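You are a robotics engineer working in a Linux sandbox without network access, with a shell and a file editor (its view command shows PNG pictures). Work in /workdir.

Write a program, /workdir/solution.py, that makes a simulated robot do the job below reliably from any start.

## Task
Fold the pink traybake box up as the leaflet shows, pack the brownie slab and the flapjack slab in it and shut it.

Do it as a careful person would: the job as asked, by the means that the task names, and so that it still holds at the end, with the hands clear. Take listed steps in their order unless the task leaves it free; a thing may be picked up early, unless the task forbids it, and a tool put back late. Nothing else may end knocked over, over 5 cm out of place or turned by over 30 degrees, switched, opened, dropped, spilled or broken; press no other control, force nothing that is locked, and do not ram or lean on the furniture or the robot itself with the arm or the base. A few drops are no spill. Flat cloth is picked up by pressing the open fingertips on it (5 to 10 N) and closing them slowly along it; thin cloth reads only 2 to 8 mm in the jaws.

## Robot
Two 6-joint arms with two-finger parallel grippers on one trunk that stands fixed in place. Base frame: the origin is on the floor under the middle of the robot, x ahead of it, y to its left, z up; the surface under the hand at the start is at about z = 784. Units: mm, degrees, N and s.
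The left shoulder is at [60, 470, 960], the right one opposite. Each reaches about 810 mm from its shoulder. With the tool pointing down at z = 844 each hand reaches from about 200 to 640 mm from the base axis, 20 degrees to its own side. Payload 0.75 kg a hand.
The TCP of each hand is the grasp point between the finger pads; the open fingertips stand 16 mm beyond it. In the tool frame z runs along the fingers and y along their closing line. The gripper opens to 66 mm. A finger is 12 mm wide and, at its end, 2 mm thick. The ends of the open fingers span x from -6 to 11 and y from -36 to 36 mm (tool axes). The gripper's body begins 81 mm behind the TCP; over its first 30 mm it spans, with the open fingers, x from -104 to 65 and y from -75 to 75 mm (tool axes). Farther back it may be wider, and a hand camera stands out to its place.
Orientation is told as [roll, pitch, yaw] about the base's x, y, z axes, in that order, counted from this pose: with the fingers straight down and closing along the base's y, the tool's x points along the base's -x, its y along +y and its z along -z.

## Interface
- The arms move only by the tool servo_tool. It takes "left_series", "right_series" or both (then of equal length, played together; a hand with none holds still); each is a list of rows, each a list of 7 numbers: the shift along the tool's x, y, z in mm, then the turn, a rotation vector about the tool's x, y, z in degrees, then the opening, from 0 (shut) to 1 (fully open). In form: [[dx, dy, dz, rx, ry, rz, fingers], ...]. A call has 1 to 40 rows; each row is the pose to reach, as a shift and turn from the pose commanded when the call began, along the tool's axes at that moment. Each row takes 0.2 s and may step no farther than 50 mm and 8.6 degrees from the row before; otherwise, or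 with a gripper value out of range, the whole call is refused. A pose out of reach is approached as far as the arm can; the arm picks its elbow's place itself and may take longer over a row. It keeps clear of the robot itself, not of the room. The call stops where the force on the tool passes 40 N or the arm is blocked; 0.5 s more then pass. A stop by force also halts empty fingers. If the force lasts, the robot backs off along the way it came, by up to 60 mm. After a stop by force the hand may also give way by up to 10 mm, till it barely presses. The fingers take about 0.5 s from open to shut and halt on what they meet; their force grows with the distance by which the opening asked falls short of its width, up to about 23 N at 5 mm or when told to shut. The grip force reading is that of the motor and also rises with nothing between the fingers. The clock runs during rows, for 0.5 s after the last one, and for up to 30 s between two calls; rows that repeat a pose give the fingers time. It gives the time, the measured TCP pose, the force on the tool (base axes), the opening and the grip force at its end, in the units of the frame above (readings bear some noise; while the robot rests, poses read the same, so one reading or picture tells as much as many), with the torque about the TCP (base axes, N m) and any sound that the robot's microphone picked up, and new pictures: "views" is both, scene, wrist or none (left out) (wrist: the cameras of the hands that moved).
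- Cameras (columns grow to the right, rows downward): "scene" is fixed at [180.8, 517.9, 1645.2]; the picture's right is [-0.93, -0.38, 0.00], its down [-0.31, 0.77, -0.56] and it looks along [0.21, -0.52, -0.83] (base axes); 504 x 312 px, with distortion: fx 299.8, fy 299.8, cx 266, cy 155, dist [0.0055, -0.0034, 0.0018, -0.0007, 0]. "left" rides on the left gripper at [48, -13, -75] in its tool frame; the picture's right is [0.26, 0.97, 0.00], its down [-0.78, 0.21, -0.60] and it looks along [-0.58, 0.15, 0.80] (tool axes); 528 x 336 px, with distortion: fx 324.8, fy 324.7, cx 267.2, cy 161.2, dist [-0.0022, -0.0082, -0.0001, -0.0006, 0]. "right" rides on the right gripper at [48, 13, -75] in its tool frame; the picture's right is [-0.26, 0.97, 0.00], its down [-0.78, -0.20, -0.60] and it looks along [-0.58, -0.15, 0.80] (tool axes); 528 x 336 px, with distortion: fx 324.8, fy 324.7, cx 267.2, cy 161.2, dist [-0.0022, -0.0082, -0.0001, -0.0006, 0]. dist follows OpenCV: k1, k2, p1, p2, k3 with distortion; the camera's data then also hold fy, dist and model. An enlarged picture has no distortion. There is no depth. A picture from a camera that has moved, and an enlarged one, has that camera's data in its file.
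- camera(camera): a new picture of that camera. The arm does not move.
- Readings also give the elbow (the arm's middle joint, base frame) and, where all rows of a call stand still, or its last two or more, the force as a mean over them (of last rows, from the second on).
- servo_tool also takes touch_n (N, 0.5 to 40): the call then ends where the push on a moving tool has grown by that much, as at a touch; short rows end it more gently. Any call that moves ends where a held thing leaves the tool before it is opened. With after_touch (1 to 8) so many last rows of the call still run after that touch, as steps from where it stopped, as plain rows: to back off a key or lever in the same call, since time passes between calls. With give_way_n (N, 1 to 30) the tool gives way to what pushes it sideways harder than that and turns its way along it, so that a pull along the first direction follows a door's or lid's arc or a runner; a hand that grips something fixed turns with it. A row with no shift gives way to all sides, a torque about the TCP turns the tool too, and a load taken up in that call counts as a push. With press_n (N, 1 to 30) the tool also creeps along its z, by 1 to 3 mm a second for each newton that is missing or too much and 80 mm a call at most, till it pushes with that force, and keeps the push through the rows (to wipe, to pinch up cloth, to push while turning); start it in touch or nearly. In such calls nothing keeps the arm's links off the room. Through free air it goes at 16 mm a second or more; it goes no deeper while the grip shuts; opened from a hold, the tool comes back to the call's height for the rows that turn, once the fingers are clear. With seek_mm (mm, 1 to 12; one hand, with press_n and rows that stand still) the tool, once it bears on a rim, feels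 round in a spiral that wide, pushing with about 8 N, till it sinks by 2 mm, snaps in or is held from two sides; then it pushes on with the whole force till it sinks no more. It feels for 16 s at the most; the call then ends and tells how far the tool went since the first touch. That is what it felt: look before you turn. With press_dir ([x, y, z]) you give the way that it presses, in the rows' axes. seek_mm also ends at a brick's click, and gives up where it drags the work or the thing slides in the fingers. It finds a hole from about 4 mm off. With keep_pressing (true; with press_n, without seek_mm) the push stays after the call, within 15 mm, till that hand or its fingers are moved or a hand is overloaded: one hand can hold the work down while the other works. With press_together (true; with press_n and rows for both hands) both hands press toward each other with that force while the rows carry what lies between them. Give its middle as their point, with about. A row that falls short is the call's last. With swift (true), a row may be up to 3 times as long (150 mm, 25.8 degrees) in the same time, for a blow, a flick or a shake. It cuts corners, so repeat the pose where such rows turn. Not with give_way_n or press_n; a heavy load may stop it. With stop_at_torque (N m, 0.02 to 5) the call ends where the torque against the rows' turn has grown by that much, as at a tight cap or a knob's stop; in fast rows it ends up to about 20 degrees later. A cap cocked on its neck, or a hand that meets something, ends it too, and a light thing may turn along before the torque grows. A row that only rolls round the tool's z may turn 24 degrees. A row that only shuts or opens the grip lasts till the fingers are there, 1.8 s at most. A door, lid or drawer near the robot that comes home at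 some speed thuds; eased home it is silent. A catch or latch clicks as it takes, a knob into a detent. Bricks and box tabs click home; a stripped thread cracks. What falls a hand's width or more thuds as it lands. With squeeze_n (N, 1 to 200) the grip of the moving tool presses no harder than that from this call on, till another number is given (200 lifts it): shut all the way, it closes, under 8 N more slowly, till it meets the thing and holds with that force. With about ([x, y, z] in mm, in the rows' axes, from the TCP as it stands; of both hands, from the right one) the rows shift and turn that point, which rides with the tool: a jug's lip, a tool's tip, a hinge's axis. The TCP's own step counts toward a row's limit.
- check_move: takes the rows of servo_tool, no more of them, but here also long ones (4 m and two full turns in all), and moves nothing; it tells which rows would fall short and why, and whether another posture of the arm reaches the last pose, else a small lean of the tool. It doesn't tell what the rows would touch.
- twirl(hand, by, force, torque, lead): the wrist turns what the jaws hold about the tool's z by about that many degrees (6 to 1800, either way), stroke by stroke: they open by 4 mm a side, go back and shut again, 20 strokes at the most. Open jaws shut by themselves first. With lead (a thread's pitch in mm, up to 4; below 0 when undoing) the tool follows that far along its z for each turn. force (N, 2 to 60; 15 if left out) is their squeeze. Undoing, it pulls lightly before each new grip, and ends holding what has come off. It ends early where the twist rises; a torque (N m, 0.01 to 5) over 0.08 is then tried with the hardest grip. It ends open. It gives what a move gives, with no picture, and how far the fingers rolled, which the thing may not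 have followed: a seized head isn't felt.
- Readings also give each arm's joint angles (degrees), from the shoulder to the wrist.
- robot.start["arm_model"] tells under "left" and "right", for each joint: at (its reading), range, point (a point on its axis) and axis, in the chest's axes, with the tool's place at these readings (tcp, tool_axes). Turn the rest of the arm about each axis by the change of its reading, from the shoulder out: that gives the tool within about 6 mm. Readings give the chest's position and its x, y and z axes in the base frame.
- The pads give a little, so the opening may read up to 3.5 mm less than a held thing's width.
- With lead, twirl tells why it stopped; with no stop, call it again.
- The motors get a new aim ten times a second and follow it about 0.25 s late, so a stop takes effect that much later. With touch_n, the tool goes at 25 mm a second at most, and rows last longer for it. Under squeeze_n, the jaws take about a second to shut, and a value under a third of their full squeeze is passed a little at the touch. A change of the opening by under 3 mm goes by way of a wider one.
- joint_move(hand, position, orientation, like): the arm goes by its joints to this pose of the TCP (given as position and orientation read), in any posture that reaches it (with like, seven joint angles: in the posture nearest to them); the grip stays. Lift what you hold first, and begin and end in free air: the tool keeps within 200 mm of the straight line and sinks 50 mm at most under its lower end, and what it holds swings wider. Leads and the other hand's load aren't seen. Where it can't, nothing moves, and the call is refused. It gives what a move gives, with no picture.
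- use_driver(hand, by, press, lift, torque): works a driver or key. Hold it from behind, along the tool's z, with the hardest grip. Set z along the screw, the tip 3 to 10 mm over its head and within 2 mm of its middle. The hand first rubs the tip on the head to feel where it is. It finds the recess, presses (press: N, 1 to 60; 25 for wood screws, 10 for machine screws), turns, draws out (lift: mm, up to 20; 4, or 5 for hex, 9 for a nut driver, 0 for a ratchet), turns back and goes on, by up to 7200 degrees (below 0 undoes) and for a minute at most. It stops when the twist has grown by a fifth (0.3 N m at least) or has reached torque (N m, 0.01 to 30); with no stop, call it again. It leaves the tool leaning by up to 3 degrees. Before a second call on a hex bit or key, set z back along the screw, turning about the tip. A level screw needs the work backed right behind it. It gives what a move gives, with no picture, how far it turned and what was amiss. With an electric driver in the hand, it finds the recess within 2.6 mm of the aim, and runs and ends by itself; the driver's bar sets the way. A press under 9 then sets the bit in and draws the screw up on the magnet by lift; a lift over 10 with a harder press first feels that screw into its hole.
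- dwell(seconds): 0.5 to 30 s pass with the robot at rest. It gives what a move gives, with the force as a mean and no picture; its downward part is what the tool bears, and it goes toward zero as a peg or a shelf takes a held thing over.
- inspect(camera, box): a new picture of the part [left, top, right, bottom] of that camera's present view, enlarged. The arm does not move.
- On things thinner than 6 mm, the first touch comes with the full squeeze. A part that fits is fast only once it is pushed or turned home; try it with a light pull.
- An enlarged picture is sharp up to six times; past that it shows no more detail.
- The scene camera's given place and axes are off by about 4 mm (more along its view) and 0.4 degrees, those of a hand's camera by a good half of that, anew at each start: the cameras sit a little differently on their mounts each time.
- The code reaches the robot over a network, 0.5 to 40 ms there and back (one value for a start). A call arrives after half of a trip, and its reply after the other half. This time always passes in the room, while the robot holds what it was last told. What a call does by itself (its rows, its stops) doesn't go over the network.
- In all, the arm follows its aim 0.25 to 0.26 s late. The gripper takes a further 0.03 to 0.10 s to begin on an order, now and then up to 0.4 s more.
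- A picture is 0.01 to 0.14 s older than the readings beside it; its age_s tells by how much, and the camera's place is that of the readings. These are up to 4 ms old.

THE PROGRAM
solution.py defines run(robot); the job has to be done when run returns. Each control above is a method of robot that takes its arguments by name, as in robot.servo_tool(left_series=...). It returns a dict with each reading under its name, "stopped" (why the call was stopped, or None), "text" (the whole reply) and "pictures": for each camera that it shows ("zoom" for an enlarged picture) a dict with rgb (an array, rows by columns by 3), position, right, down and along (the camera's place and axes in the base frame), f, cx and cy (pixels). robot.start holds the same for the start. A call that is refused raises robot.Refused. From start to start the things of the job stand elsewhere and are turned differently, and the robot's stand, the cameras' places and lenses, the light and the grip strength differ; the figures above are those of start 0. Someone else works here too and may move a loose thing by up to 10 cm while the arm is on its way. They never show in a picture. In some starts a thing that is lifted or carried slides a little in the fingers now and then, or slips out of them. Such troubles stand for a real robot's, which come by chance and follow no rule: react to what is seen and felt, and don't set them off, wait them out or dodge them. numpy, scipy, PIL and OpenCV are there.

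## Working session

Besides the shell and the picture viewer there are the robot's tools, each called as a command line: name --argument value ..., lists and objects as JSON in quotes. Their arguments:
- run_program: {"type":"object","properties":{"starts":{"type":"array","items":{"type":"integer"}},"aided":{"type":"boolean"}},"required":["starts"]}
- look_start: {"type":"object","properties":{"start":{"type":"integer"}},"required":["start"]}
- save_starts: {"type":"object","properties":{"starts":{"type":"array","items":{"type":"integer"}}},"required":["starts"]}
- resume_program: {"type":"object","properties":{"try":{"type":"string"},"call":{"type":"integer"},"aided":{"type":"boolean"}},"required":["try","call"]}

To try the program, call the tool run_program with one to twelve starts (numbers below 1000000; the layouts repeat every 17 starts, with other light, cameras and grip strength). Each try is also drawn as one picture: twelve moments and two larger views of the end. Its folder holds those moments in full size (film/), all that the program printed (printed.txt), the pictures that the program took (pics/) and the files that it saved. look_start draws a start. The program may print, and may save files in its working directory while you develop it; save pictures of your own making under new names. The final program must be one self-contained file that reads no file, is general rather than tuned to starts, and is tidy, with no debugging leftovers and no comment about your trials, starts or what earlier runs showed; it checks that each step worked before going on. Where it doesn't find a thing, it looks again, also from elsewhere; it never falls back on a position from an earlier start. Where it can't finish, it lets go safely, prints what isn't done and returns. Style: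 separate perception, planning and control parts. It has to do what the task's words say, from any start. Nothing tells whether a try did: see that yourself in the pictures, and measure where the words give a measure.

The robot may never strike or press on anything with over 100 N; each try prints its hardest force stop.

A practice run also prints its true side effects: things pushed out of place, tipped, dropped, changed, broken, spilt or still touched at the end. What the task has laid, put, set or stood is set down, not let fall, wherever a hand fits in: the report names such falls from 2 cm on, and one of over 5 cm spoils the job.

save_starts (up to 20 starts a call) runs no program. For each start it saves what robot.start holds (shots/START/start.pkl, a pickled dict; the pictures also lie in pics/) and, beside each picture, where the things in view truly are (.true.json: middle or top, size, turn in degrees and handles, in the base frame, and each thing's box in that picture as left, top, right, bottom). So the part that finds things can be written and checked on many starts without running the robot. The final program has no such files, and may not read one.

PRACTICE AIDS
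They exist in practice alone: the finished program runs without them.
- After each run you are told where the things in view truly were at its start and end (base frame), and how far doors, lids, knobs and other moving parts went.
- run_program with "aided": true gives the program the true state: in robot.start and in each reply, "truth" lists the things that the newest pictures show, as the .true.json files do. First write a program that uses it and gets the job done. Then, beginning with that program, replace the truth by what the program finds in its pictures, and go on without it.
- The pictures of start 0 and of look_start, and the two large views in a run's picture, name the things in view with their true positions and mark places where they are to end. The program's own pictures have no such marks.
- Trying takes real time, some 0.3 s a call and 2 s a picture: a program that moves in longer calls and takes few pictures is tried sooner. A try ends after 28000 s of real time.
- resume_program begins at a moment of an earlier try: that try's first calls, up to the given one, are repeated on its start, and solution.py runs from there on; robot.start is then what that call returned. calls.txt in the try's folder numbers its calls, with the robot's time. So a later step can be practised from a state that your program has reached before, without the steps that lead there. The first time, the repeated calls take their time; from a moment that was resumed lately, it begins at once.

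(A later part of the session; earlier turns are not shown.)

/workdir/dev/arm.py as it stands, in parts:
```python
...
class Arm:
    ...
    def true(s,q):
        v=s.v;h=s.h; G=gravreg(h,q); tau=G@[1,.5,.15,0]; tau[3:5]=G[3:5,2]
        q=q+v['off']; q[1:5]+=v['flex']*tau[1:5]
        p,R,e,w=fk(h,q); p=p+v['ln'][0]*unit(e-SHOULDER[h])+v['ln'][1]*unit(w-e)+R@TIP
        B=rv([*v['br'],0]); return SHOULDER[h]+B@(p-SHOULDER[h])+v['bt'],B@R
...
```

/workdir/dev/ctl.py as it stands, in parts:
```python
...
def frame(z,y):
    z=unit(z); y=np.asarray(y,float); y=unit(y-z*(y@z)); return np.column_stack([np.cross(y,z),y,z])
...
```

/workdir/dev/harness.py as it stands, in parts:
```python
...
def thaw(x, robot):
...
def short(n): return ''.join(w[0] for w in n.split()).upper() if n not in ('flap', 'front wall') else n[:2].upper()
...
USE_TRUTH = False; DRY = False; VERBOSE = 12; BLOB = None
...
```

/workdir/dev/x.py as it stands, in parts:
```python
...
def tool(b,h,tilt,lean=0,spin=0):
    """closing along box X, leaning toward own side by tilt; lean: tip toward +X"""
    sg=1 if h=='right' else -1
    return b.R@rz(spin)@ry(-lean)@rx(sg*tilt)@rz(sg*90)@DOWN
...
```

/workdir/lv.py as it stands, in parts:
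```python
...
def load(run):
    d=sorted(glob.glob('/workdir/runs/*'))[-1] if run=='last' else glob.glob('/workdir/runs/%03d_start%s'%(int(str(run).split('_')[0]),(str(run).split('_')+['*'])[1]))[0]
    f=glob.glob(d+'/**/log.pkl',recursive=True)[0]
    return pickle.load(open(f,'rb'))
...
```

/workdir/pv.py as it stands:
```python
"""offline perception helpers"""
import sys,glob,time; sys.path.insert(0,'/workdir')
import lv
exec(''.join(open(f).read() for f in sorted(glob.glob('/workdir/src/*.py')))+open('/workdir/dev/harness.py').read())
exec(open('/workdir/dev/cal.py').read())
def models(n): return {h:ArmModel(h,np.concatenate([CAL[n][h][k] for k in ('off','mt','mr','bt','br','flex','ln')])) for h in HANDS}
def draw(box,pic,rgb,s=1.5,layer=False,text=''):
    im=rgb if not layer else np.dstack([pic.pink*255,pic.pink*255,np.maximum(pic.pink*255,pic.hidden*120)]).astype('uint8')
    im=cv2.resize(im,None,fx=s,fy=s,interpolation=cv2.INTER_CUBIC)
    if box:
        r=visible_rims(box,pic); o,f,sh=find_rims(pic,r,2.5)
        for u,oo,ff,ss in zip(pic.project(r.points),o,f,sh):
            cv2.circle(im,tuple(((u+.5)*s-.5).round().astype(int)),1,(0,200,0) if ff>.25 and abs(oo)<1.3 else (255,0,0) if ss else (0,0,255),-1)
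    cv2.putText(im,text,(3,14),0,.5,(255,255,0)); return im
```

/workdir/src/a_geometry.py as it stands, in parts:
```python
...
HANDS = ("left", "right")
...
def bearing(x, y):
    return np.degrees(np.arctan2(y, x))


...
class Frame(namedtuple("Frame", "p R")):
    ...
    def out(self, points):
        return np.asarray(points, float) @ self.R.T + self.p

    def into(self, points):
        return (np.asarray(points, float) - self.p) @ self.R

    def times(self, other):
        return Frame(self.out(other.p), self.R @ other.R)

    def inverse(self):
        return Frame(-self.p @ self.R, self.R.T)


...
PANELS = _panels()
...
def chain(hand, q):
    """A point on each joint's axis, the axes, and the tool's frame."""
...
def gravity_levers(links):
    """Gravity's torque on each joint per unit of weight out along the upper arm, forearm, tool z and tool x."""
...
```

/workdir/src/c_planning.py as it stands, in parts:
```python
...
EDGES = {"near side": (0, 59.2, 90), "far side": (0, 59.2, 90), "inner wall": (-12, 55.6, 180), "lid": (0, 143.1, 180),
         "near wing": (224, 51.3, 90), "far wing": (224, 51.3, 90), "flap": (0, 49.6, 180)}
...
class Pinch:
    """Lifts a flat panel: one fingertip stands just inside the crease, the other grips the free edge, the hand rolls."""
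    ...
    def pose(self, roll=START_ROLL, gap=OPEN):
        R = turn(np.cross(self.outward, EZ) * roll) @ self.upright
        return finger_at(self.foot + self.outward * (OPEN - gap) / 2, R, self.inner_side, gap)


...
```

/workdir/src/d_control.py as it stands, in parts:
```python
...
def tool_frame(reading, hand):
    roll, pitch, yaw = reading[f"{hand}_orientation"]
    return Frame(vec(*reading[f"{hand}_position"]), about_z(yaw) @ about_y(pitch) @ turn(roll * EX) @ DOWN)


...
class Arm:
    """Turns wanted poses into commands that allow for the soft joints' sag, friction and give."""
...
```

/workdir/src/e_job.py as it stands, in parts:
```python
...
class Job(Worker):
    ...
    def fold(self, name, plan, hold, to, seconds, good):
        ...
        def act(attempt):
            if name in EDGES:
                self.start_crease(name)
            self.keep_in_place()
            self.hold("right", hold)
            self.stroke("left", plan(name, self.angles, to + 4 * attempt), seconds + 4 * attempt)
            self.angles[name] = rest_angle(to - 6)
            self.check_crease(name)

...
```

```bash
cd /workdir && cat > ar.py <<'E'
"""ar.py RUN FROM TO : arm log"""
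import sys,lv,numpy as np
np.set_printoptions(precision=1,suppress=True,linewidth=200)
L=lv.load(sys.argv[1])
def f(v): return '('+' '.join('%.0f'%x for x in v)+')'
for e in L:
    if int(sys.argv[2])<=e['n']<=int(sys.argv[3]) and e['call'] not in('camera','inspect'):
        r=e['r']; o=' '.join('%s p%s e%s F%s'%(h[0],f(a['p']),f(a['e']),f(a['F'])) for h,a in e.get('arms',{}).items())
        hs=[h for h in('left','right') if h+'_series' in e['kw']]
        print(e['n'],'t%.0f'%r['clock'],e['at'].split('/')[-1],e['call'][:5] if not hs else '',o,*['w%.1f/%.0f g%.1f f%s'%(r[h+'_grip_width'],66*e['kw'][h+'_series'][-1][6],r[h+'_finger_force'],f(r[h+'_force'])) for h in hs],e['kw'].get('squeeze_n',''),(r['stopped'] or '')[:60])
E
python3 ar.py 45_19 360 367;python3 ar.py 45_19 384 388; python3 ar.py 45_33 472 500; echo; python3 ar.py 45_21 153 158;  python3 ar.py 45_29 166 172; python3 ar.py 45_19 167 185
```

```text
360 t723 pick_up  r p(-59 -218 33) e(-1 -1 0) F(0 0 0) w65.7/66 g0.0 f(1 0 -1)  
361 t724 settle  r p(-58 -216 33) e(1 0 0) F(0 0 0) w65.7/66 g0.1 f(-1 -1 0)  
363 t725 pick_up  r p(-58 -216 6) e(0 0 -0) F(0 0 0) w65.7/66 g0.1 f(-1 -1 -1)  
364 t728 pick_up  r p(-57 -216 7) e(1 0 1) F(0 0 0) w41.2/40 g2.3 f(2 1 -1) 3.5 
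365 t730 back_off  l p(-97 220 202) e(-1 0 -2) F(0 0 0) w66.0/66 g0.1 f(-1 1 -2) 200 
366 t732 hover  l p(-39 365 219) e(-1 1 -1) F(0 0 0) w66.0/66 g0.0 f(-1 1 -0)  
367 t734 back_off   w40.4/40 g0.0 f(0 0 3) 200 stopped in row 4 (right hand): the held thing left the tool;
385 t762 pick_up  r p(-45 -209 4) e(-1 0 -2) F(0 0 0) w66.0/66 g0.1 f(1 1 -1)  
386 t765 pick_up   w49.5/40 g0.1 f(-1 -0 -0) 3.5 stopped in row 5 (right hand): the held thing left the tool;
387 t766 pick_up  r p(-45 -209 5) e(-0 0 -2) F(0 0 0) w66.0/66 g0.1 f(1 -1 -2) w41.9/40 g3.1 f(2 1 -0) 3.5 
388 t767 back_off   w66.0/66 g0.0 f(1 0 2) 200 stopped in row 3 (right hand): the held thing left the tool;
473 t957 pick_up  r p(-61 -205 7) e(0 0 0) F(0 0 0) w66.0/66 g0.0 f(1 1 -0)  
474 t960 pick_up   w43.9/40 g0.0 f(-1 -1 -1) 3.5 stopped in row 5 (right hand): the held thing left the tool;
475 t962 pick_up  r p(-61 -205 9) e(1 1 2) F(0 0 0) w65.7/66 g0.2 f(0 -0 -2) w43.0/40 g2.2 f(-0 -0 -0) 3.5 
478 t966 set_down  r p(-25 8 96) e(3 3 9) F(0 0 0) w40.4/40 g1.5 f(4 8 0)  
479 t967 settle  r p(-27 4 88) e(0 -1 2) F(0 0 0) w40.4/40 g1.7 f(-4 -7 -2)  
481 t969 set_down  r p(-28 2 33) e(-0 -2 0) F(0 0 0) w40.4/40 g1.4 f(-0 -1 -2)  
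482 t970 settle  r p(-25 4 34) e(2 -0 0) F(0 0 0) w40.4/40 g1.3 f(4 7 -2)  
483 t972 set_down  r p(-26 3 11) e(1 -1 1) F(0 0 -1) w40.4/40 g1.3 f(-2 -2 -0)  
484 t973 set_down  r p(-25 5 14) e(3 1 4) F(0 0 0) w51.4/51 g0.1 f(1 2 -0) 200 
485 t975 rise  r p(-26 3 92) e(1 -0 3) F(0 0 0) w51.4/51 g0.1 f(-3 -5 -1)  
491 t978 hover joint   
492 t980 hover  r p(219 -205 92) e(1 -1 -0) F(0 0 0) w66.0/66 g0.1 f(7 3 -0)  
494 t982 pick_up  r p(219 -203 35) e(-1 -0 -1) F(0 0 0) w66.0/66 g0.0 f(2 1 -1)  
495 t983 settle  r p(222 -204 37) e(2 -1 1) F(0 0 0) w66.0/66 g0.0 f(5 3 -0)  
497 t985 pick_up  r p(219 -204 10) e(0 -0 0) F(0 0 0) w66.0/66 g0.1 f(-4 -2 -1)  
498 t988 pick_up  r p(219 -203 11) e(-0 1 1) F(0 0 0) w45.9/40 g1.8 f(-3 -2 0) 3.5 

153 t242 pinch  l p(-111 -1 2) e(0 -1 1) F(0 0 -20) w65.8/66 g0.1 f(1 -2 19)  
154 t253 pinch  l p(-110 -1 2) e(1 -1 1) F(0 0 -20) w61.6/0 g9.7 f(2 -3 20) 12 
155 t256 pinch  l p(-108 -1 19) e(-1 -1 -0) F(0 0 -18) w56.3/0 g7.4 f(-8 6 21)  
156 t260 pinch dwell   
157 t260 pinch   w50.4/66 g0.0 f(2 -1 1) 200 stopped in row 2 (left hand): the force on the tool passed i
158 t262 back_off  l p(-81 -3 73) e(4 0 6) F(0 0 0) w50.8/50 g0.1 f(-1 0 -1) 200 
167 t266 pinch  l p(-112 -1 11) e(-1 -1 0) F(0 0 0) w65.9/66 g0.0 f(2 -1 1)  
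168 t267 settle  l p(-110 2 11) e(1 2 -0) F(0 0 0) w65.9/66 g0.1 f(-0 2 -0)  
169 t270 pinch  l p(-110 2 1) e(1 2 -0) F(0 0 -20) w65.9/66 g0.2 f(-0 0 20)  
170 t281 pinch  l p(-109 3 1) e(2 3 -0) F(0 0 -20) w62.1/0 g12.1 f(1 -0 17) 12 
171 t283 pinch   w50.8/0 g0.0 f(2 -3 4)  stopped in row 11 (left hand): the force on the tool passed 
172 t285 back_off  l p(-83 -0 68) e(1 -2 5) F(0 0 0) w51.6/51 g0.2 f(2 -2 -1) 200 
167 t283 pinch  l p(110 0 10) e(-1 0 -1) F(0 0 0) w65.8/66 g0.1 f(2 -2 -1)  
168 t284 settle  l p(112 -1 12) e(1 -1 1) F(0 0 0) w65.8/66 g0.1 f(4 -2 -2)  
169 t286 pinch  l p(112 -0 2) e(0 -0 0) F(0 0 -20) w65.7/66 g0.0 f(-0 0 19)  
170 t297 pinch  l p(111 -0 2) e(-0 -0 0) F(0 0 -20) w60.4/0 g10.3 f(-2 2 19) 12 
171 t300 pinch  l p(99 3 9) e(-8 3 -9) F(0 0 -18) w21.4/0 g0.1 f(-2 1 11)  
172 t304 pinch dwell   
173 t307 pinch  l p(112 0 73) e(1 0 2) F(0 0 0) w65.5/66 g0.1 f(3 -2 0) 200 
176 t309 hover  l p(111 1 65) e(0 1 -1) F(0 0 0) w65.5/66 g0.0 f(2 -1 -0)  
179 t311 pinch  l p(111 -0 12) e(-0 -0 0) F(0 0 0) w65.5/66 g0.1 f(-1 0 -1)  
180 t312 settle  l p(112 0 10) e(1 0 -1) F(0 0 0) w65.5/66 g0.1 f(7 -4 -1)  
181 t314 pinch  l p(110 1 2) e(-1 1 0) F(0 0 -20) w65.2/66 g0.1 f(2 -1 20)  
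182 t325 pinch  l p(109 1 2) e(-2 1 0) F(0 0 -20) w60.8/0 g13.5 f(-1 1 19) 15 
183 t328 pinch  l p(105 2 18) e(-2 2 -0) F(0 0 -18) w55.6/0 g13.5 f(1 -2 20)  
184 t332 pinch dwell   
185 t335 pinch  l p(111 1 72) e(-0 1 1) F(0 0 0) w64.5/66 g0.2 f(0 0 0) 200 
```

```bash
cd /workdir && ls runs | tr '\n' ' ' | cut -c330-; python3 - <<'E'
import pickle,glob
for d in sorted(glob.glob('runs/03[2-4]*')+glob.glob('runs/040*')):
    try: L=pickle.load(open(d+'/log.pkl','rb'))
    except Exception as e: continue
    o=[]
    for e in L:
        if 'pack' in e['tag'] and 'right_series' in e['kw']:
            r=e['r']; g=66*e['kw']['right_series'][-1][6]
            if g<48: o.append('%d:t%.0f w%.1f/%.0f g%.1f z%.0f%s%s'%(e['n'],r['clock'],r['right_grip_width'],g,r['right_finger_force'],r['right_position'][2]-784,' s%s'%e['kw']['squeeze_n'] if 'squeeze_n' in e['kw'] else '',' STOP' if r['stopped'] else ''))
    if o: print(d,'; '.join(o))
E
python3 ar.py 45_27 411 418; grep -n "GENTLE\|squeeze" src_v1/e_job.py | head -20; python3 -c "
import json;print([t for t in json.load(open('/workdir/shots/2/pics/000_scene.true.json'))['things'] if 'slab' in t['name']])"
```

```text
tart28 028_start28 029_start28 030_start28 031_start28 032_start28 033_start28 034_start28 035_start28 036_start28 037_start28 038_start28 039_start28 040_start10 040_start15 040_start28 041_start28 042_start10 043_start10 044_start19 044_start28 045_start17 045_start19 045_start21 045_start27 045_start29 045_start33 
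runs/032_start28 200:t474 w35.7/0 g7.6 z25 s10; 202:t476 w33.4/0 g8.2 z96; 203:t479 w32.5/0 g8.4 z102; 204:t480 w32.5/0 g7.9 z101; 205:t482 w32.5/0 g8.0 z54; 206:t483 w32.5/0 g7.4 z58; 207:t485 w32.5/0 g7.7 z33; 222:t508 w43.7/0 g8.3 z22 s10; 224:t510 w43.7/0 g7.6 z92; 225:t511 w43.7/0 g7.9 z94; 226:t513 w43.7/0 g7.9 z95; 227:t514 w43.7/0 g8.1 z98; 228:t516 w43.7/0 g8.1 z98; 229:t518 w43.7/0 g8.2 z100; 230:t520 w43.7/0 g8.1 z100; 231:t521 w43.7/0 g8.4 z102; 232:t522 w43.7/0 g7.9 z100; 233:t524 w43.7/0 g8.4 z61; 234:t525 w43.8/0 g8.7 z60; 235:t527 w41.4/0 g8.1 z37
runs/033_start28 200:t472 w41.0/40 g2.3 z22 s3.5; 202:t476 w41.0/40 g2.5 z105; 203:t477 w41.0/40 g2.0 z105; 204:t479 w41.0/40 g2.3 z54; 205:t480 w41.0/40 g2.4 z54; 206:t482 w41.0/40 g2.7 z28; 216:t497 w45.0/40 g2.9 z24 s3.5; 218:t500 w45.0/40 g3.2 z104; 219:t503 w45.0/40 g2.4 z103; 220:t504 w45.0/40 g3.0 z105; 221:t506 w45.0/40 g2.8 z53; 222:t507 w45.0/40 g2.5 z56; 223:t509 w45.0/40 g3.2 z32
runs/040_start10 252:t423 w40.3/40 g3.2 z22 s3.5 STOP; 253:t424 w40.3/40 g2.8 z23 s3.5; 257:t427 w40.3/40 g2.7 z109; 258:t429 w40.3/40 g3.1 z115; 259:t431 w40.3/40 g2.8 z120; 260:t434 w40.3/40 g2.4 z117; 261:t435 w40.3/40 g2.5 z102; 263:t436 w40.3/40 g3.3 z57; 264:t437 w40.3/40 g2.7 z54; 266:t439 w40.3/40 g2.8 z30; 283:t456 w45.2/40 g4.3 z22 s3.5; 287:t459 w45.2/40 g4.8 z96; 288:t461 w44.8/40 g4.2 z101; 289:t463 w44.8/40 g3.7 z104; 290:t464 w44.8/40 g4.3 z108; 292:t466 w44.8/40 g4.0 z57; 293:t467 w44.8/40 g3.9 z62; 295:t469 w44.8/40 g3.6 z39
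runs/040_start28 252:t429 w40.3/40 g2.9 z22 s3.5; 256:t433 w40.3/40 g2.9 z105; 257:t434 w40.3/40 g3.1 z107; 259:t436 w40.3/40 g2.7 z55; 260:t437 w40.3/40 g2.7 z58; 262:t439 w40.3/40 g3.0 z32; 277:t454 w45.0/40 g4.2 z24 s3.5; 281:t458 w45.0/40 g4.6 z104; 282:t461 w45.0/40 g4.3 z104; 283:t462 w45.0/40 g4.3 z108; 285:t464 w45.0/40 g4.3 z56; 286:t465 w45.0/40 g4.2 z56; 288:t466 w45.0/40 g4.4 z33
412 t813 pick_up  r p(-149 -264 6) e(-2 -1 -0) F(0 0 0) w65.9/66 g0.1 f(-1 -2 -1)  
413 t816 pick_up   w40.6/40 g0.8 f(1 2 0) 3.5 stopped in row 5 (right hand): the held thing left the tool;
414 t817 pick_up  r p(-149 -262 7) e(-1 0 1) F(0 0 0) w65.6/66 g0.0 f(-1 1 -1) w45.1/40 g0.1 f(1 1 -3) 3.5 
417 t819 set_down   w40.0/40 g1.6 f(4 5 -2)  stopped in row 5 (right hand): the held thing left the tool;
418 t820 back_off  l p(-93 215 208) e(3 -2 3) F(0 0 0) w65.6/66 g0.1 f(0 1 -1) 200 
5:    GENTLE = 3.5  # squeeze that holds a slab without denting it
75:        self.move("left", *[down.pressing(20).opened(0)] * 2, squeeze_n=12)
81:        self.move("left", loose.pressing(8), loose.pressing(8), loose, loose.shifted(z=10), plan.pose().shifted(z=70), squeeze_n=200)
166:        self.move("right", wall_squeeze(2, 22).shifted(y=4), wall_squeeze(6, 12))
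168:            self.move("right", wall_squeeze(14), wall_squeeze(14), wall_squeeze(-2))
171:        self.move("right", *[wall_squeeze(0, 30)] * 2)
183:        self.move("right", *path[:1] * 3, squeeze_n=self.GENTLE)
191:        self.move("right", *[put.opened(SLAB[0] + 5)] * 2, squeeze_n=200)
202:        grip = wall_squeeze(0, 32).at_height(36)
235:        grip = wall_squeeze(0, 26).at_height(32)
[{'name': 'brownie slab', 'centre': [353.0, -156.0, 793.0], 'size': [110.0, 46.0, 18.0], 'yaw': 9.0, 'tilt': 0, 'foot_top_z': [784.0, 802.0], 'box': [265, 215, 307, 249]}, {'name': 'flapjack slab', 'centre': [516.0, -170.0, 793.0], 'size': [110.0, 46.0, 18.0], 'yaw': -22.0, 'tilt': 0, 'foot_top_z': [784.0, 802.0], 'box': [321, 205, 363, 224]}]
```

```bash
cd /workdir && python3 lv.py 45_19 355 470 -c4 -s0.6 -kright | tail -1
```

```text
18
```

View /workdir/pics/m.png

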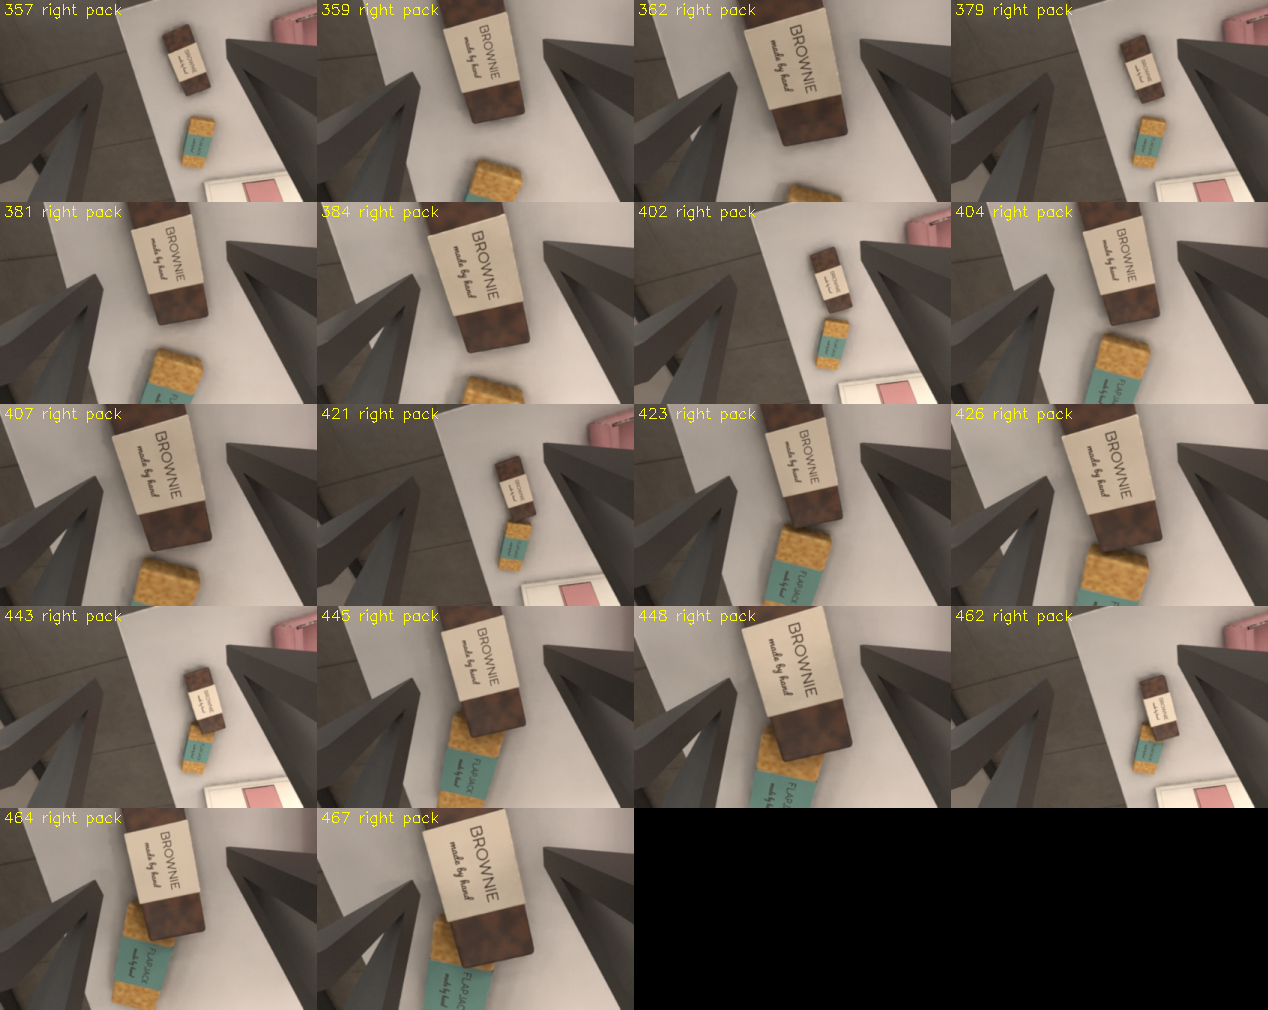

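```bash
cd /workdir && cat > pn.py <<'E'
from pv import *
for run in sys.argv[1:]:
    L=lv.load(run); print(run)
    for i,e in enumerate(L):
        if 'cal' in e: M=thaw(e['cal'],None)['models']
        if 'look' in e: k=thaw(e['look'],None); box=k['true'] or k['got'] or box
        if e['at'].endswith('pinch') and e['kw'].get('squeeze_n',200)<100:
            k=next(thaw(x['look'],None) for x in L[i:] if 'look' in x); name=k['changed'][0]; aft=k['true'] or k['got']
            o=''
            for x in L[i-1:i+2]:
                r=x['r']; a=Arm('left',r); a.model=M['left']; t=box.frame.inverse().times(a.tips)
                if not o: name=min(EDGES,key=lambda n:np.linalg.norm(Pinch(n).pose().p-t.p)); P=Pinch(name)
                y=t.R[:,1]*-P.inner_side; out=t.p+y*a.width/2; inn=t.p-y*a.width/2; h=PANELS[name].hinge
                o+=' | roll%5.1f in(%4.1f %3.1f) out(%4.1f %4.1f) w%.1f'%(bearing(y@P.outward,y[2]),(inn-h)@P.outward,inn[2],(out-h)@P.outward,out[2],a.width)
            print(e['n'],short(name),o,'%.0f->%.0f'%(box.angles[name],aft.angles[name]),'d%.0f'%(box.frame.into(aft.frame.p)@P.outward),'STOP' if any(x['r'].get('stopped') for x in L[i:i+5]) else '')
E
python3 pn.py 45_17 45_19 45_21 45_27 45_29 45_33; for d in runs/045_start{17,21,29,27}; do echo $d; grep -v SOUND $d/out.txt | awk '/== pack/{exit}1' | grep -v "^==\|survey\|pinch" | tr '\n' ';' | sed 's/check_cr//g; s/  */ /g'; echo; done
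```

```text
45_17
161 NS  | roll -2.6 in(-2.6 1.7) out(63.2 -1.3) w65.9 | roll -2.7 in(-1.2 1.6) out(59.0 -1.2) w60.2 | roll 30.6 in( 1.9 2.9) out(50.4 31.6) w56.3 0->14 d-0 
173 FS  | roll -2.3 in(-1.8 2.2) out(64.1 -0.5) w65.9 | roll -2.6 in( 0.3 2.2) out(60.0 -0.5) w59.7 | roll 30.8 in( 0.7 2.8) out(48.8 31.4) w56.0 0->12 d-1 
187 IW  | roll -2.6 in(-4.4 2.1) out(60.3 -0.9) w64.8 | roll -2.7 in(-2.9 2.3) out(56.9 -0.6) w59.8 | roll 30.6 in(-4.2 2.5) out(46.5 32.5) w58.9 -0->9 d-4 
45_19
158 NS  | roll -2.6 in(-2.7 2.5) out(63.2 -0.5) w66.0 | roll -2.6 in(-1.2 2.3) out(58.8 -0.4) w60.0 | roll 30.6 in( 1.8 3.7) out(50.2 32.3) w56.2 0->14 d-1 
170 FS  | roll -2.2 in(-3.0 3.1) out(62.6  0.6) w65.7 | roll -2.5 in(-1.1 3.0) out(59.2  0.3) w60.4 | roll 29.6 in( 7.6 3.7) out(26.2 14.3) w21.4 0->4 d10 
182 FS  | roll -2.2 in(-3.5 3.0) out(61.6  0.4) w65.2 | roll -2.5 in(-2.5 3.1) out(58.3  0.5) w60.8 | roll 31.0 in(-0.7 3.7) out(47.0 32.4) w55.6 4->16 d-3 
196 IW  | roll -2.5 in(-4.7 2.9) out(59.4  0.1) w64.2 | roll -2.6 in(-4.2 2.9) out(55.7  0.1) w60.0 | roll 30.9 in(-4.6 3.4) out(46.0 33.7) w58.9 -0->8 d-6 
45_21
154 NS  | roll -2.4 in(-3.8 3.3) out(61.9  0.5) w65.8 | roll -2.7 in(-2.5 3.7) out(59.0  0.8) w61.6 | roll 30.5 in( 1.6 4.2) out(50.1 32.8) w56.3 0->11 d-9 STOP
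174 FS  | roll -2.5 in(-4.2 2.9) out(60.8  0.1) w65.1 | roll -2.5 in(-2.0 3.1) out(59.1  0.4) w61.2 | roll 29.5 in( 7.5 3.6) out(25.4 13.8) w20.6 0->5 d12 
202 IW  | roll -2.4 in(-5.0 2.6) out(60.4 -0.1) w65.5 | roll -2.5 in(-3.9 2.8) out(56.6  0.2) w60.5 | roll 30.8 in(-5.6 4.0) out(45.7 34.6) w59.8 -0->7 d-14 
45_27
179 NS  | roll -2.6 in(-3.8 2.9) out(61.7 -0.0) w65.6 | roll -2.7 in(-0.8 2.7) out(60.0 -0.1) w60.8 | roll 30.4 in( 2.7 3.7) out(51.0 32.0) w56.0 0->14 d1 
191 FS  | roll -2.5 in(-3.4 2.8) out(61.5 -0.1) w65.0 | roll -2.5 in(-1.0 3.0) out(59.8  0.3) w60.8 | roll 29.4 in( 8.7 3.9) out(22.4 11.6) w15.7 0->2 d8 
203 FS  | roll -2.4 in(-3.6 3.1) out(61.9  0.4) w65.6 | roll -2.5 in(-0.7 2.9) out(59.1  0.3) w59.8 | roll 30.8 in(-0.3 4.2) out(47.6 32.7) w55.7 2->15 d-2 
217 IW  | roll -2.6 in(-3.7 2.9) out(61.6 -0.1) w65.3 | roll -2.6 in(-1.1 2.8) out(58.1  0.0) w59.2 | roll 30.9 in( 0.3 4.5) out(47.0 32.5) w54.4 -0->8 d-5 
45_29
170 NS  | roll -2.6 in(-4.7 2.4) out(61.1 -0.6) w65.9 | roll -2.6 in(-3.2 2.3) out(58.8 -0.5) w62.1 | roll 25.2 in( 1.6 2.7) out(47.5 24.4) w50.8 0->6 d-1 STOP
189 FS  | roll -2.3 in(-4.8 2.4) out(60.7 -0.3) w65.6 | roll -2.5 in(-2.9 2.2) out(58.4 -0.5) w61.3 | roll 29.1 in(10.4 4.0) out(11.8  4.8) w1.6 0->1 d7 
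201 FS  | roll -2.3 in(-4.1 2.3) out(61.5 -0.4) w65.6 | roll -2.5 in( 0.2 2.2) out(58.2 -0.4) w58.1 | roll 30.9 in(-0.1 4.0) out(47.6 32.5) w55.6 1->14 d-2 
215 IW  | roll -2.7 in(-5.1 1.5) out(59.4 -1.5) w64.5 | roll -2.7 in(-2.5 1.7) out(56.6 -1.1) w59.1 | roll 30.6 in(-1.2 3.7) out(45.5 31.3) w54.3 0->11 d-3 
45_33
178 NS  | roll -2.7 in(-2.8 0.5) out(62.9 -2.6) w65.8 | roll -2.8 in(-1.6 0.9) out(58.4 -2.1) w60.1 | roll 30.1 in( 1.5 2.3) out(50.1 30.5) w56.2 0->13 d0 
190 FS  | roll -2.4 in(-2.8 1.9) out(62.0 -0.9) w64.8 | roll -2.5 in(-0.3 2.1) out(59.5 -0.6) w59.8 | roll 29.3 in(10.7 2.6) out(18.7  7.1) w9.2 0->3 d7 
202 FS  | roll -2.4 in(-1.9 1.8) out(63.8 -0.9) w65.8 | roll -2.5 in( 1.3 1.8) out(60.0 -0.8) w58.8 | roll 30.7 in( 1.7 2.9) out(49.5 31.3) w55.6 3->15 d-1 
216 IW  | roll -2.6 in(-4.0 1.9) out(60.5 -1.0) w64.6 | roll -2.8 in(-1.1 1.9) out(57.4 -1.0) w58.6 | roll 30.4 in( 0.7 3.0) out(47.4 30.4) w54.1 -0->10 d-2 
558 NW  | roll -2.4 in(-6.3 0.7) out(59.4 -2.1) w65.8 | roll -2.4 in(-1.3 0.6) out(52.2 -1.6) w53.5 | roll 30.0 in( 4.4 2.3) out(35.7 20.4) w36.1 0->8 d-2 
570 FW  | roll -2.4 in(-8.1 1.9) out(57.4 -0.8) w65.5 | roll -2.5 in(-5.2 1.6) out(52.5 -1.0) w57.8 | roll 29.5 in( 6.8 2.5) out(15.3  7.3) w9.8 0->4 d2 
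582 FW  | roll -2.4 in(-7.7 1.8) out(58.1 -0.9) w65.8 | roll -2.6 in(-2.1 1.9) out(52.4 -0.5) w54.6 | roll 30.7 in(-0.4 2.2) out(40.8 26.7) w47.9 4->16 d0 
596 FL  | roll -2.4 in(-5.4 1.3) out(58.6 -1.4) w64.0 | roll -2.5 in(-2.6 1.0) out(51.8 -1.4) w54.4 | roll 30.4 in( 3.0 2.3) out(44.4 26.7) w48.1 1->14 d-0 
runs/045_start17
 cal 8+8/16 (479 51 18.9) [-7.7 -3.6 -0.4]; 71 hold (478 52 18.9); 75 hold WT=-0; 77 drag r [-62 19 4] err [ 10 -20 -2] w0; 78 drag (411 167 5.1); 90 drag (403 179 2.2); cal 15+16/32 (401 179 2.3) [-7.5 -4.4 -0.4]; 212 NS=87 NFE=-13 NBE=-13(+7~1); 222 FS=87 FFE=-13 FBE=-12; 232 FS=77 FBE=86; 244 NS=82 NBE=87; 264 NS=78 NFE=85; 283 FFE=87; 300 right_si NS=88 FS=88; 315 raise_fr FR=50 IW=12; 319 drag (402 80 2.6) FR=46(+5~3); 340 roll_fro FR=90 WT=81(-50~10) IW=98(-79~10) NFE=90(-3~4) FFE=90(-3~4);
runs/045_start21
 cal 8+8/16 (429 108 -9.9) [-4.4 4.2 0.5]; 74 hold (428 109 -9.9); 82 drag (401 179 -0.3) ERR[0.5 3.7 0.1]; cal 16+16/32 (401 176 -0.4) [-5. 3.3 0.6];Trouble while trying to lift the near side off the table: stopped in row 2 (left hand): the force on the tool passed its limit at 40 N (the readings are from after the stop); the commanded pose is now the measured one; 166 start_cr (410 176 0.9) NS=11; 191 drag (403 180 1.7); 227 NS=88 NFE=-17 NBE=-17(-3~1); 237 FBE=0; 247 (396 194 3.6) FS=91 FFE=-26 FBE=-26; 257 FS=80 FBE=88; 269 NS=83 NBE=87; 288 NS=77 NFE=84; 307 FS=75 FFE=89; 324 right_si NS=89 FS=92; 339 raise_fr FR=50 IW=11; 343 drag (403 88 3.8) FR=46(+4~2); 345 drag (398 70 3.6); 362 roll_fro FR=90 WT=83(-21~6) IW=97(-38~9) NS=90 NFE=90(-4~4);
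runs/045_start29
 cal 8+8/16 (471 199 30.8) [-1.3 -5.3 -0.5]; 67 hold (471 199 30.8); 75 drag (435 180 15.6); 82 drag (409 180 5.8); 95 drag (402 184 2.3); cal 16+16/32 (403 182 2.4) [-0.7 -5.2 -0.6];Trouble while trying to lift the near side off the table: stopped in row 11 (left hand): the force on the tool passed its limit at 40 N (the readings are from after the stop); the commanded pose is now the measured one; 180 start_cr NS=6; 241 (413 185 1.5) NS=86 NFE=-10 NBE=-10; 251 NS=93 NFE=-34 NBE=-34; 261 FS=88 FFE=-13 FBE=-13; 271 FS=77 FBE=86; 283 NS=84 NBE=86; 303 NS=80 NFE=86; 322 FS=73 FFE=89; 339 right_si NS=92 FS=88; 354 raise_fr FR=50 IW=13; 359 drag (402 99 2.1) FR=46(+6~4); 361 drag (397 84 1.8); 382 roll_fro FR=90 WT=81(-60~10) IW=99(-93~10);
runs/045_start27
 cal 8+8/16 (383 -8 1.6) [ 2.2 -5.4 -0.6]; 78 hold (383 -7 1.6); 86 drag (401 162 1.1); 100 drag (399 179 1.1); cal 16+16/32 (400 181 1.1) [ 3.9 -5.3 -0.5]; 229 hold (404 189 2.5); 242 NS=89 NFE=-18 NBE=-18; 252 FS=88 FFE=-15 FBE=-15; 262 FS=77 FBE=86; 274 NS=84 NBE=86; 294 NS=79 NFE=85; 313 FS=73 FFE=87; 330 right_si NS=90 FS=89; 345 raise_fr FR=50 IW=12(+8~5); 349 drag (402 87 1.5) FR=46; 351 drag (399 69 1.1); STOP 360 lock_front/roll_front ['stopped in row 26 (right hand): the held thing left the tool; the commanded pose is now the measured one']; 361 roll_fro r [ -3 -59 47] err [ 5 3 19] w32; 362 roll_fro r [ -2 -67 42] err [ 6 4 17] w16; 363 roll_fro r [ -3 -67 46] err [ 5 4 21] w15; 364 roll_fro r [ -3 -68 42] err [ 5 3 17] w15; 365 roll_fro r [ -4 -69 41] err [ 4 2 16] w15; 366 roll_fro r [ -2 -66 47] err [ 6 5 22] w18; 367 roll_fro r [ 0 -68 48] err [ 8 3 23] w12; 368 roll_fro r [ 1 -69 48] err [ 9 2 23] w12; 369 roll_fro r [ 0 -69 46] err [ 8 2 21] w12; 370 roll_fro r [ -2 -68 44] err [ 6 3 19]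 w16; 371 roll_fro r [ -1 -69 44] err [ 7 2 19] w9; 372 roll_fro r [ -1 -70 44] err [ 7 1 19] w9; 373 roll_fro r [ -2 -70 44] err [ 6 1 19] w9; 374 roll_fro r [ -5 -66 44] err [ 3 5 19] w30; 375 rise r [ -4 -68 108] err [ 4 3 20] w30; 377 roll_fro FR=90 WT=82(-57~7) IW=97(-86~7) NFE=90(-5~1) FFE=90(-4~1);
```

```bash
cd /workdir && python3 - <<'E'
from pv import *
for run,ns in (('45_27',(360,413)),('45_19',(386,367)),('45_33',(474,)),('45_29',(171,))):
    L={e['n']:e for e in lv.load(run)}
    for n in ns:
        print(run,n,L[n]['r']['stopped'][:60])
        for h in HANDS:
            o=''
            for k in (n-1,n,n+1,n+2):
                e=L[k]; r=e['r']
                if h+'_position' not in r: continue
                s=e['kw'].get(h+'_series'); t=tool_frame(r,h)
                o+=' %s%s'%(t.p.round().astype(int), '' if not s else ' cmd%s/%d'%((t.R@s[-1][:3]).round().astype(int),len(s)))
            a=Arm(h,L[n]['r']); lk=chain(h,a.joints); sag=np.sum(gravity_levers(lk)*a.SAG,1)
            print('  ',h,o,'sag',(lk.tool.p-chain(h,a.joints-sag).tool.p).round())
E
python3 ar.py 45_27 357 362
```

```text
45_27 360 stopped in row 26 (right hand): the held thing left the tool
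   left  [393 184 802] [393 185 802] [393 185 802] cmd[-7  5 -9]/1 [393 186 802] sag [-4.  3. -9.]
   right  [ 403 -125  862] cmd[1 1 2]/3 [391   7 833] cmd[  -4   94 -103]/27 [390   9 848] cmd[-4  5  9]/1 [393  -2 843] cmd[  3 -10  -1]/4 sag [ -3.  -4. -16.]
45_27 413 stopped in row 5 (right hand): the held thing left the tool;
   left  [294 296 950] [294 296 950] [294 296 951] cmd[ 2 -1  4]/1 sag [-2.  1. -5.]
   right  [ 260 -190  807] cmd[  0   0 -26]/5 [ 261 -189  808] cmd[0 0 0]/5 [ 261 -188  808] cmd[2 4 6]/1 sag [-3. -4. -7.]
45_19 386 stopped in row 5 (right hand): the held thing left the tool;
   left  [289 278 952] [289 278 952] [289 278 953] cmd[ 1 -1  6]/1 [292 277 969] cmd[ 3  1 54]/5 sag [-2.  2. -5.]
   right  [ 375 -151  804] cmd[  0   0 -26]/5 [ 376 -151  804] cmd[0 0 0]/5 [ 376 -152  804] cmd[ 4  3 11]/1 [ 377 -150  806] sag [ -4.  -4. -11.]
45_19 367 stopped in row 4 (right hand): the held thing left the tool;
   left  [ 340  427 1020] cmd[ 59 143  19]/10 [ 341  427 1020] [ 342  427 1022] cmd[ 3 -1  6]/1 [ 342  427 1023] sag [-2.  0. -5.]
   right  [ 361 -157  807] [ 373 -153  843] cmd[15  2 52]/5 [ 373 -154  852] cmd[ 7  2 25]/1 [ 376 -152  868] cmd[0 0 8]/5 sag [ -3.  -3. -11.]
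45_33 474 stopped in row 5 (right hand): the held thing left the tool;
   left  [281 284 950] [280 285 950] [281 284 952] cmd[ 2 -3  6]/1 sag [-2.  2. -5.]
   right  [ 373 -144  803] cmd[  1  -1 -26]/5 [ 372 -144  803] cmd[0 0 0]/5 [ 373 -144  805] cmd[ 5  4 10]/1 sag [ -4.  -3. -10.]
45_29 171 stopped in row 11 (left hand): the force on the tool passed 
   left  [296 182 801] cmd[0 0 0]/5 [306 184 812] cmd[25 -2  5]/12 [329 183 866] cmd[23 -1 58]/5 [329 183 881] cmd[ 0  0 13]/5 sag [-3.  3. -8.]
   right  [ 350 -429 1022] [ 350 -429 1022] [ 350 -429 1022] [ 349 -429 1022] sag [-2. -0. -5.]
357 t723 hover  r p(-8 -211 139) e(-1 0 0) F(0 0 0) w50.2/50 g0.0 f(-2 0 -1)  
358 t725 roll_front  r p(-8 -187 55) e(-1 -1 -2) F(0 0 0) w50.2/50 g0.1 f(-1 -1 -2)  
359 t726 settle  r p(-5 -185 58) e(2 1 1) F(0 0 0) w50.2/50 g0.0 f(2 1 -0)  
360 t732 roll_front   w32.3/31 g2.4 f(4 7 1)  stopped in row 26 (right hand): the held thing left the tool
361 t733 roll_front  r p(-3 -59 47) e(5 3 19) F(0 0 -2) w0.0/0 g24.1 f(4 -4 8) w32.0/31 g2.2 f(-3 -6 -1)  
362 t735 roll_front  r p(-2 -67 42) e(6 4 17) F(0 0 0) w15.7/12 g19.4 f(3 6 -2)  
```

```bash
cd /workdir
python3 lk.py 45_33 388 414 -t
```

```text
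388 lock_front/roll_front ('front wall', 'wall top', 'inner wall') (np.int64(186), np.float64(277.0))
   FR prior 90 got 88 true 90;   WT prior 90 got 43 true 82;   IW prior 90 got 31 true 97;   NS prior 84 got 84 true 90;   NFE prior 85 got 85 true 90;   NBE prior 87 got 86 true 86;   FS prior 92 got 89 true 91;   FFE prior 90 got 90 true 90;   FBE prior 88 got 88 true 86;
414 pack ('front wall', 'wall top', 'inner wall', 'near side', 'near front ear', 'near back ear', 'far side', 'far front ear', 'far back ear') (np.int64(423), np.float64(611.0))
   FR prior 88 got -2 true 90;   WT prior 82 got 84 true 82;   IW prior 97 got 101 true 97;   NS prior 90 got 90 true 90;   NFE prior 90 got 71 true 90;   NBE prior 86 got 88 true 86;   FS prior 89 got 91 true 91;   FFE prior 90 got 70 true 90;   FBE prior 88 got 87 true 86;
```

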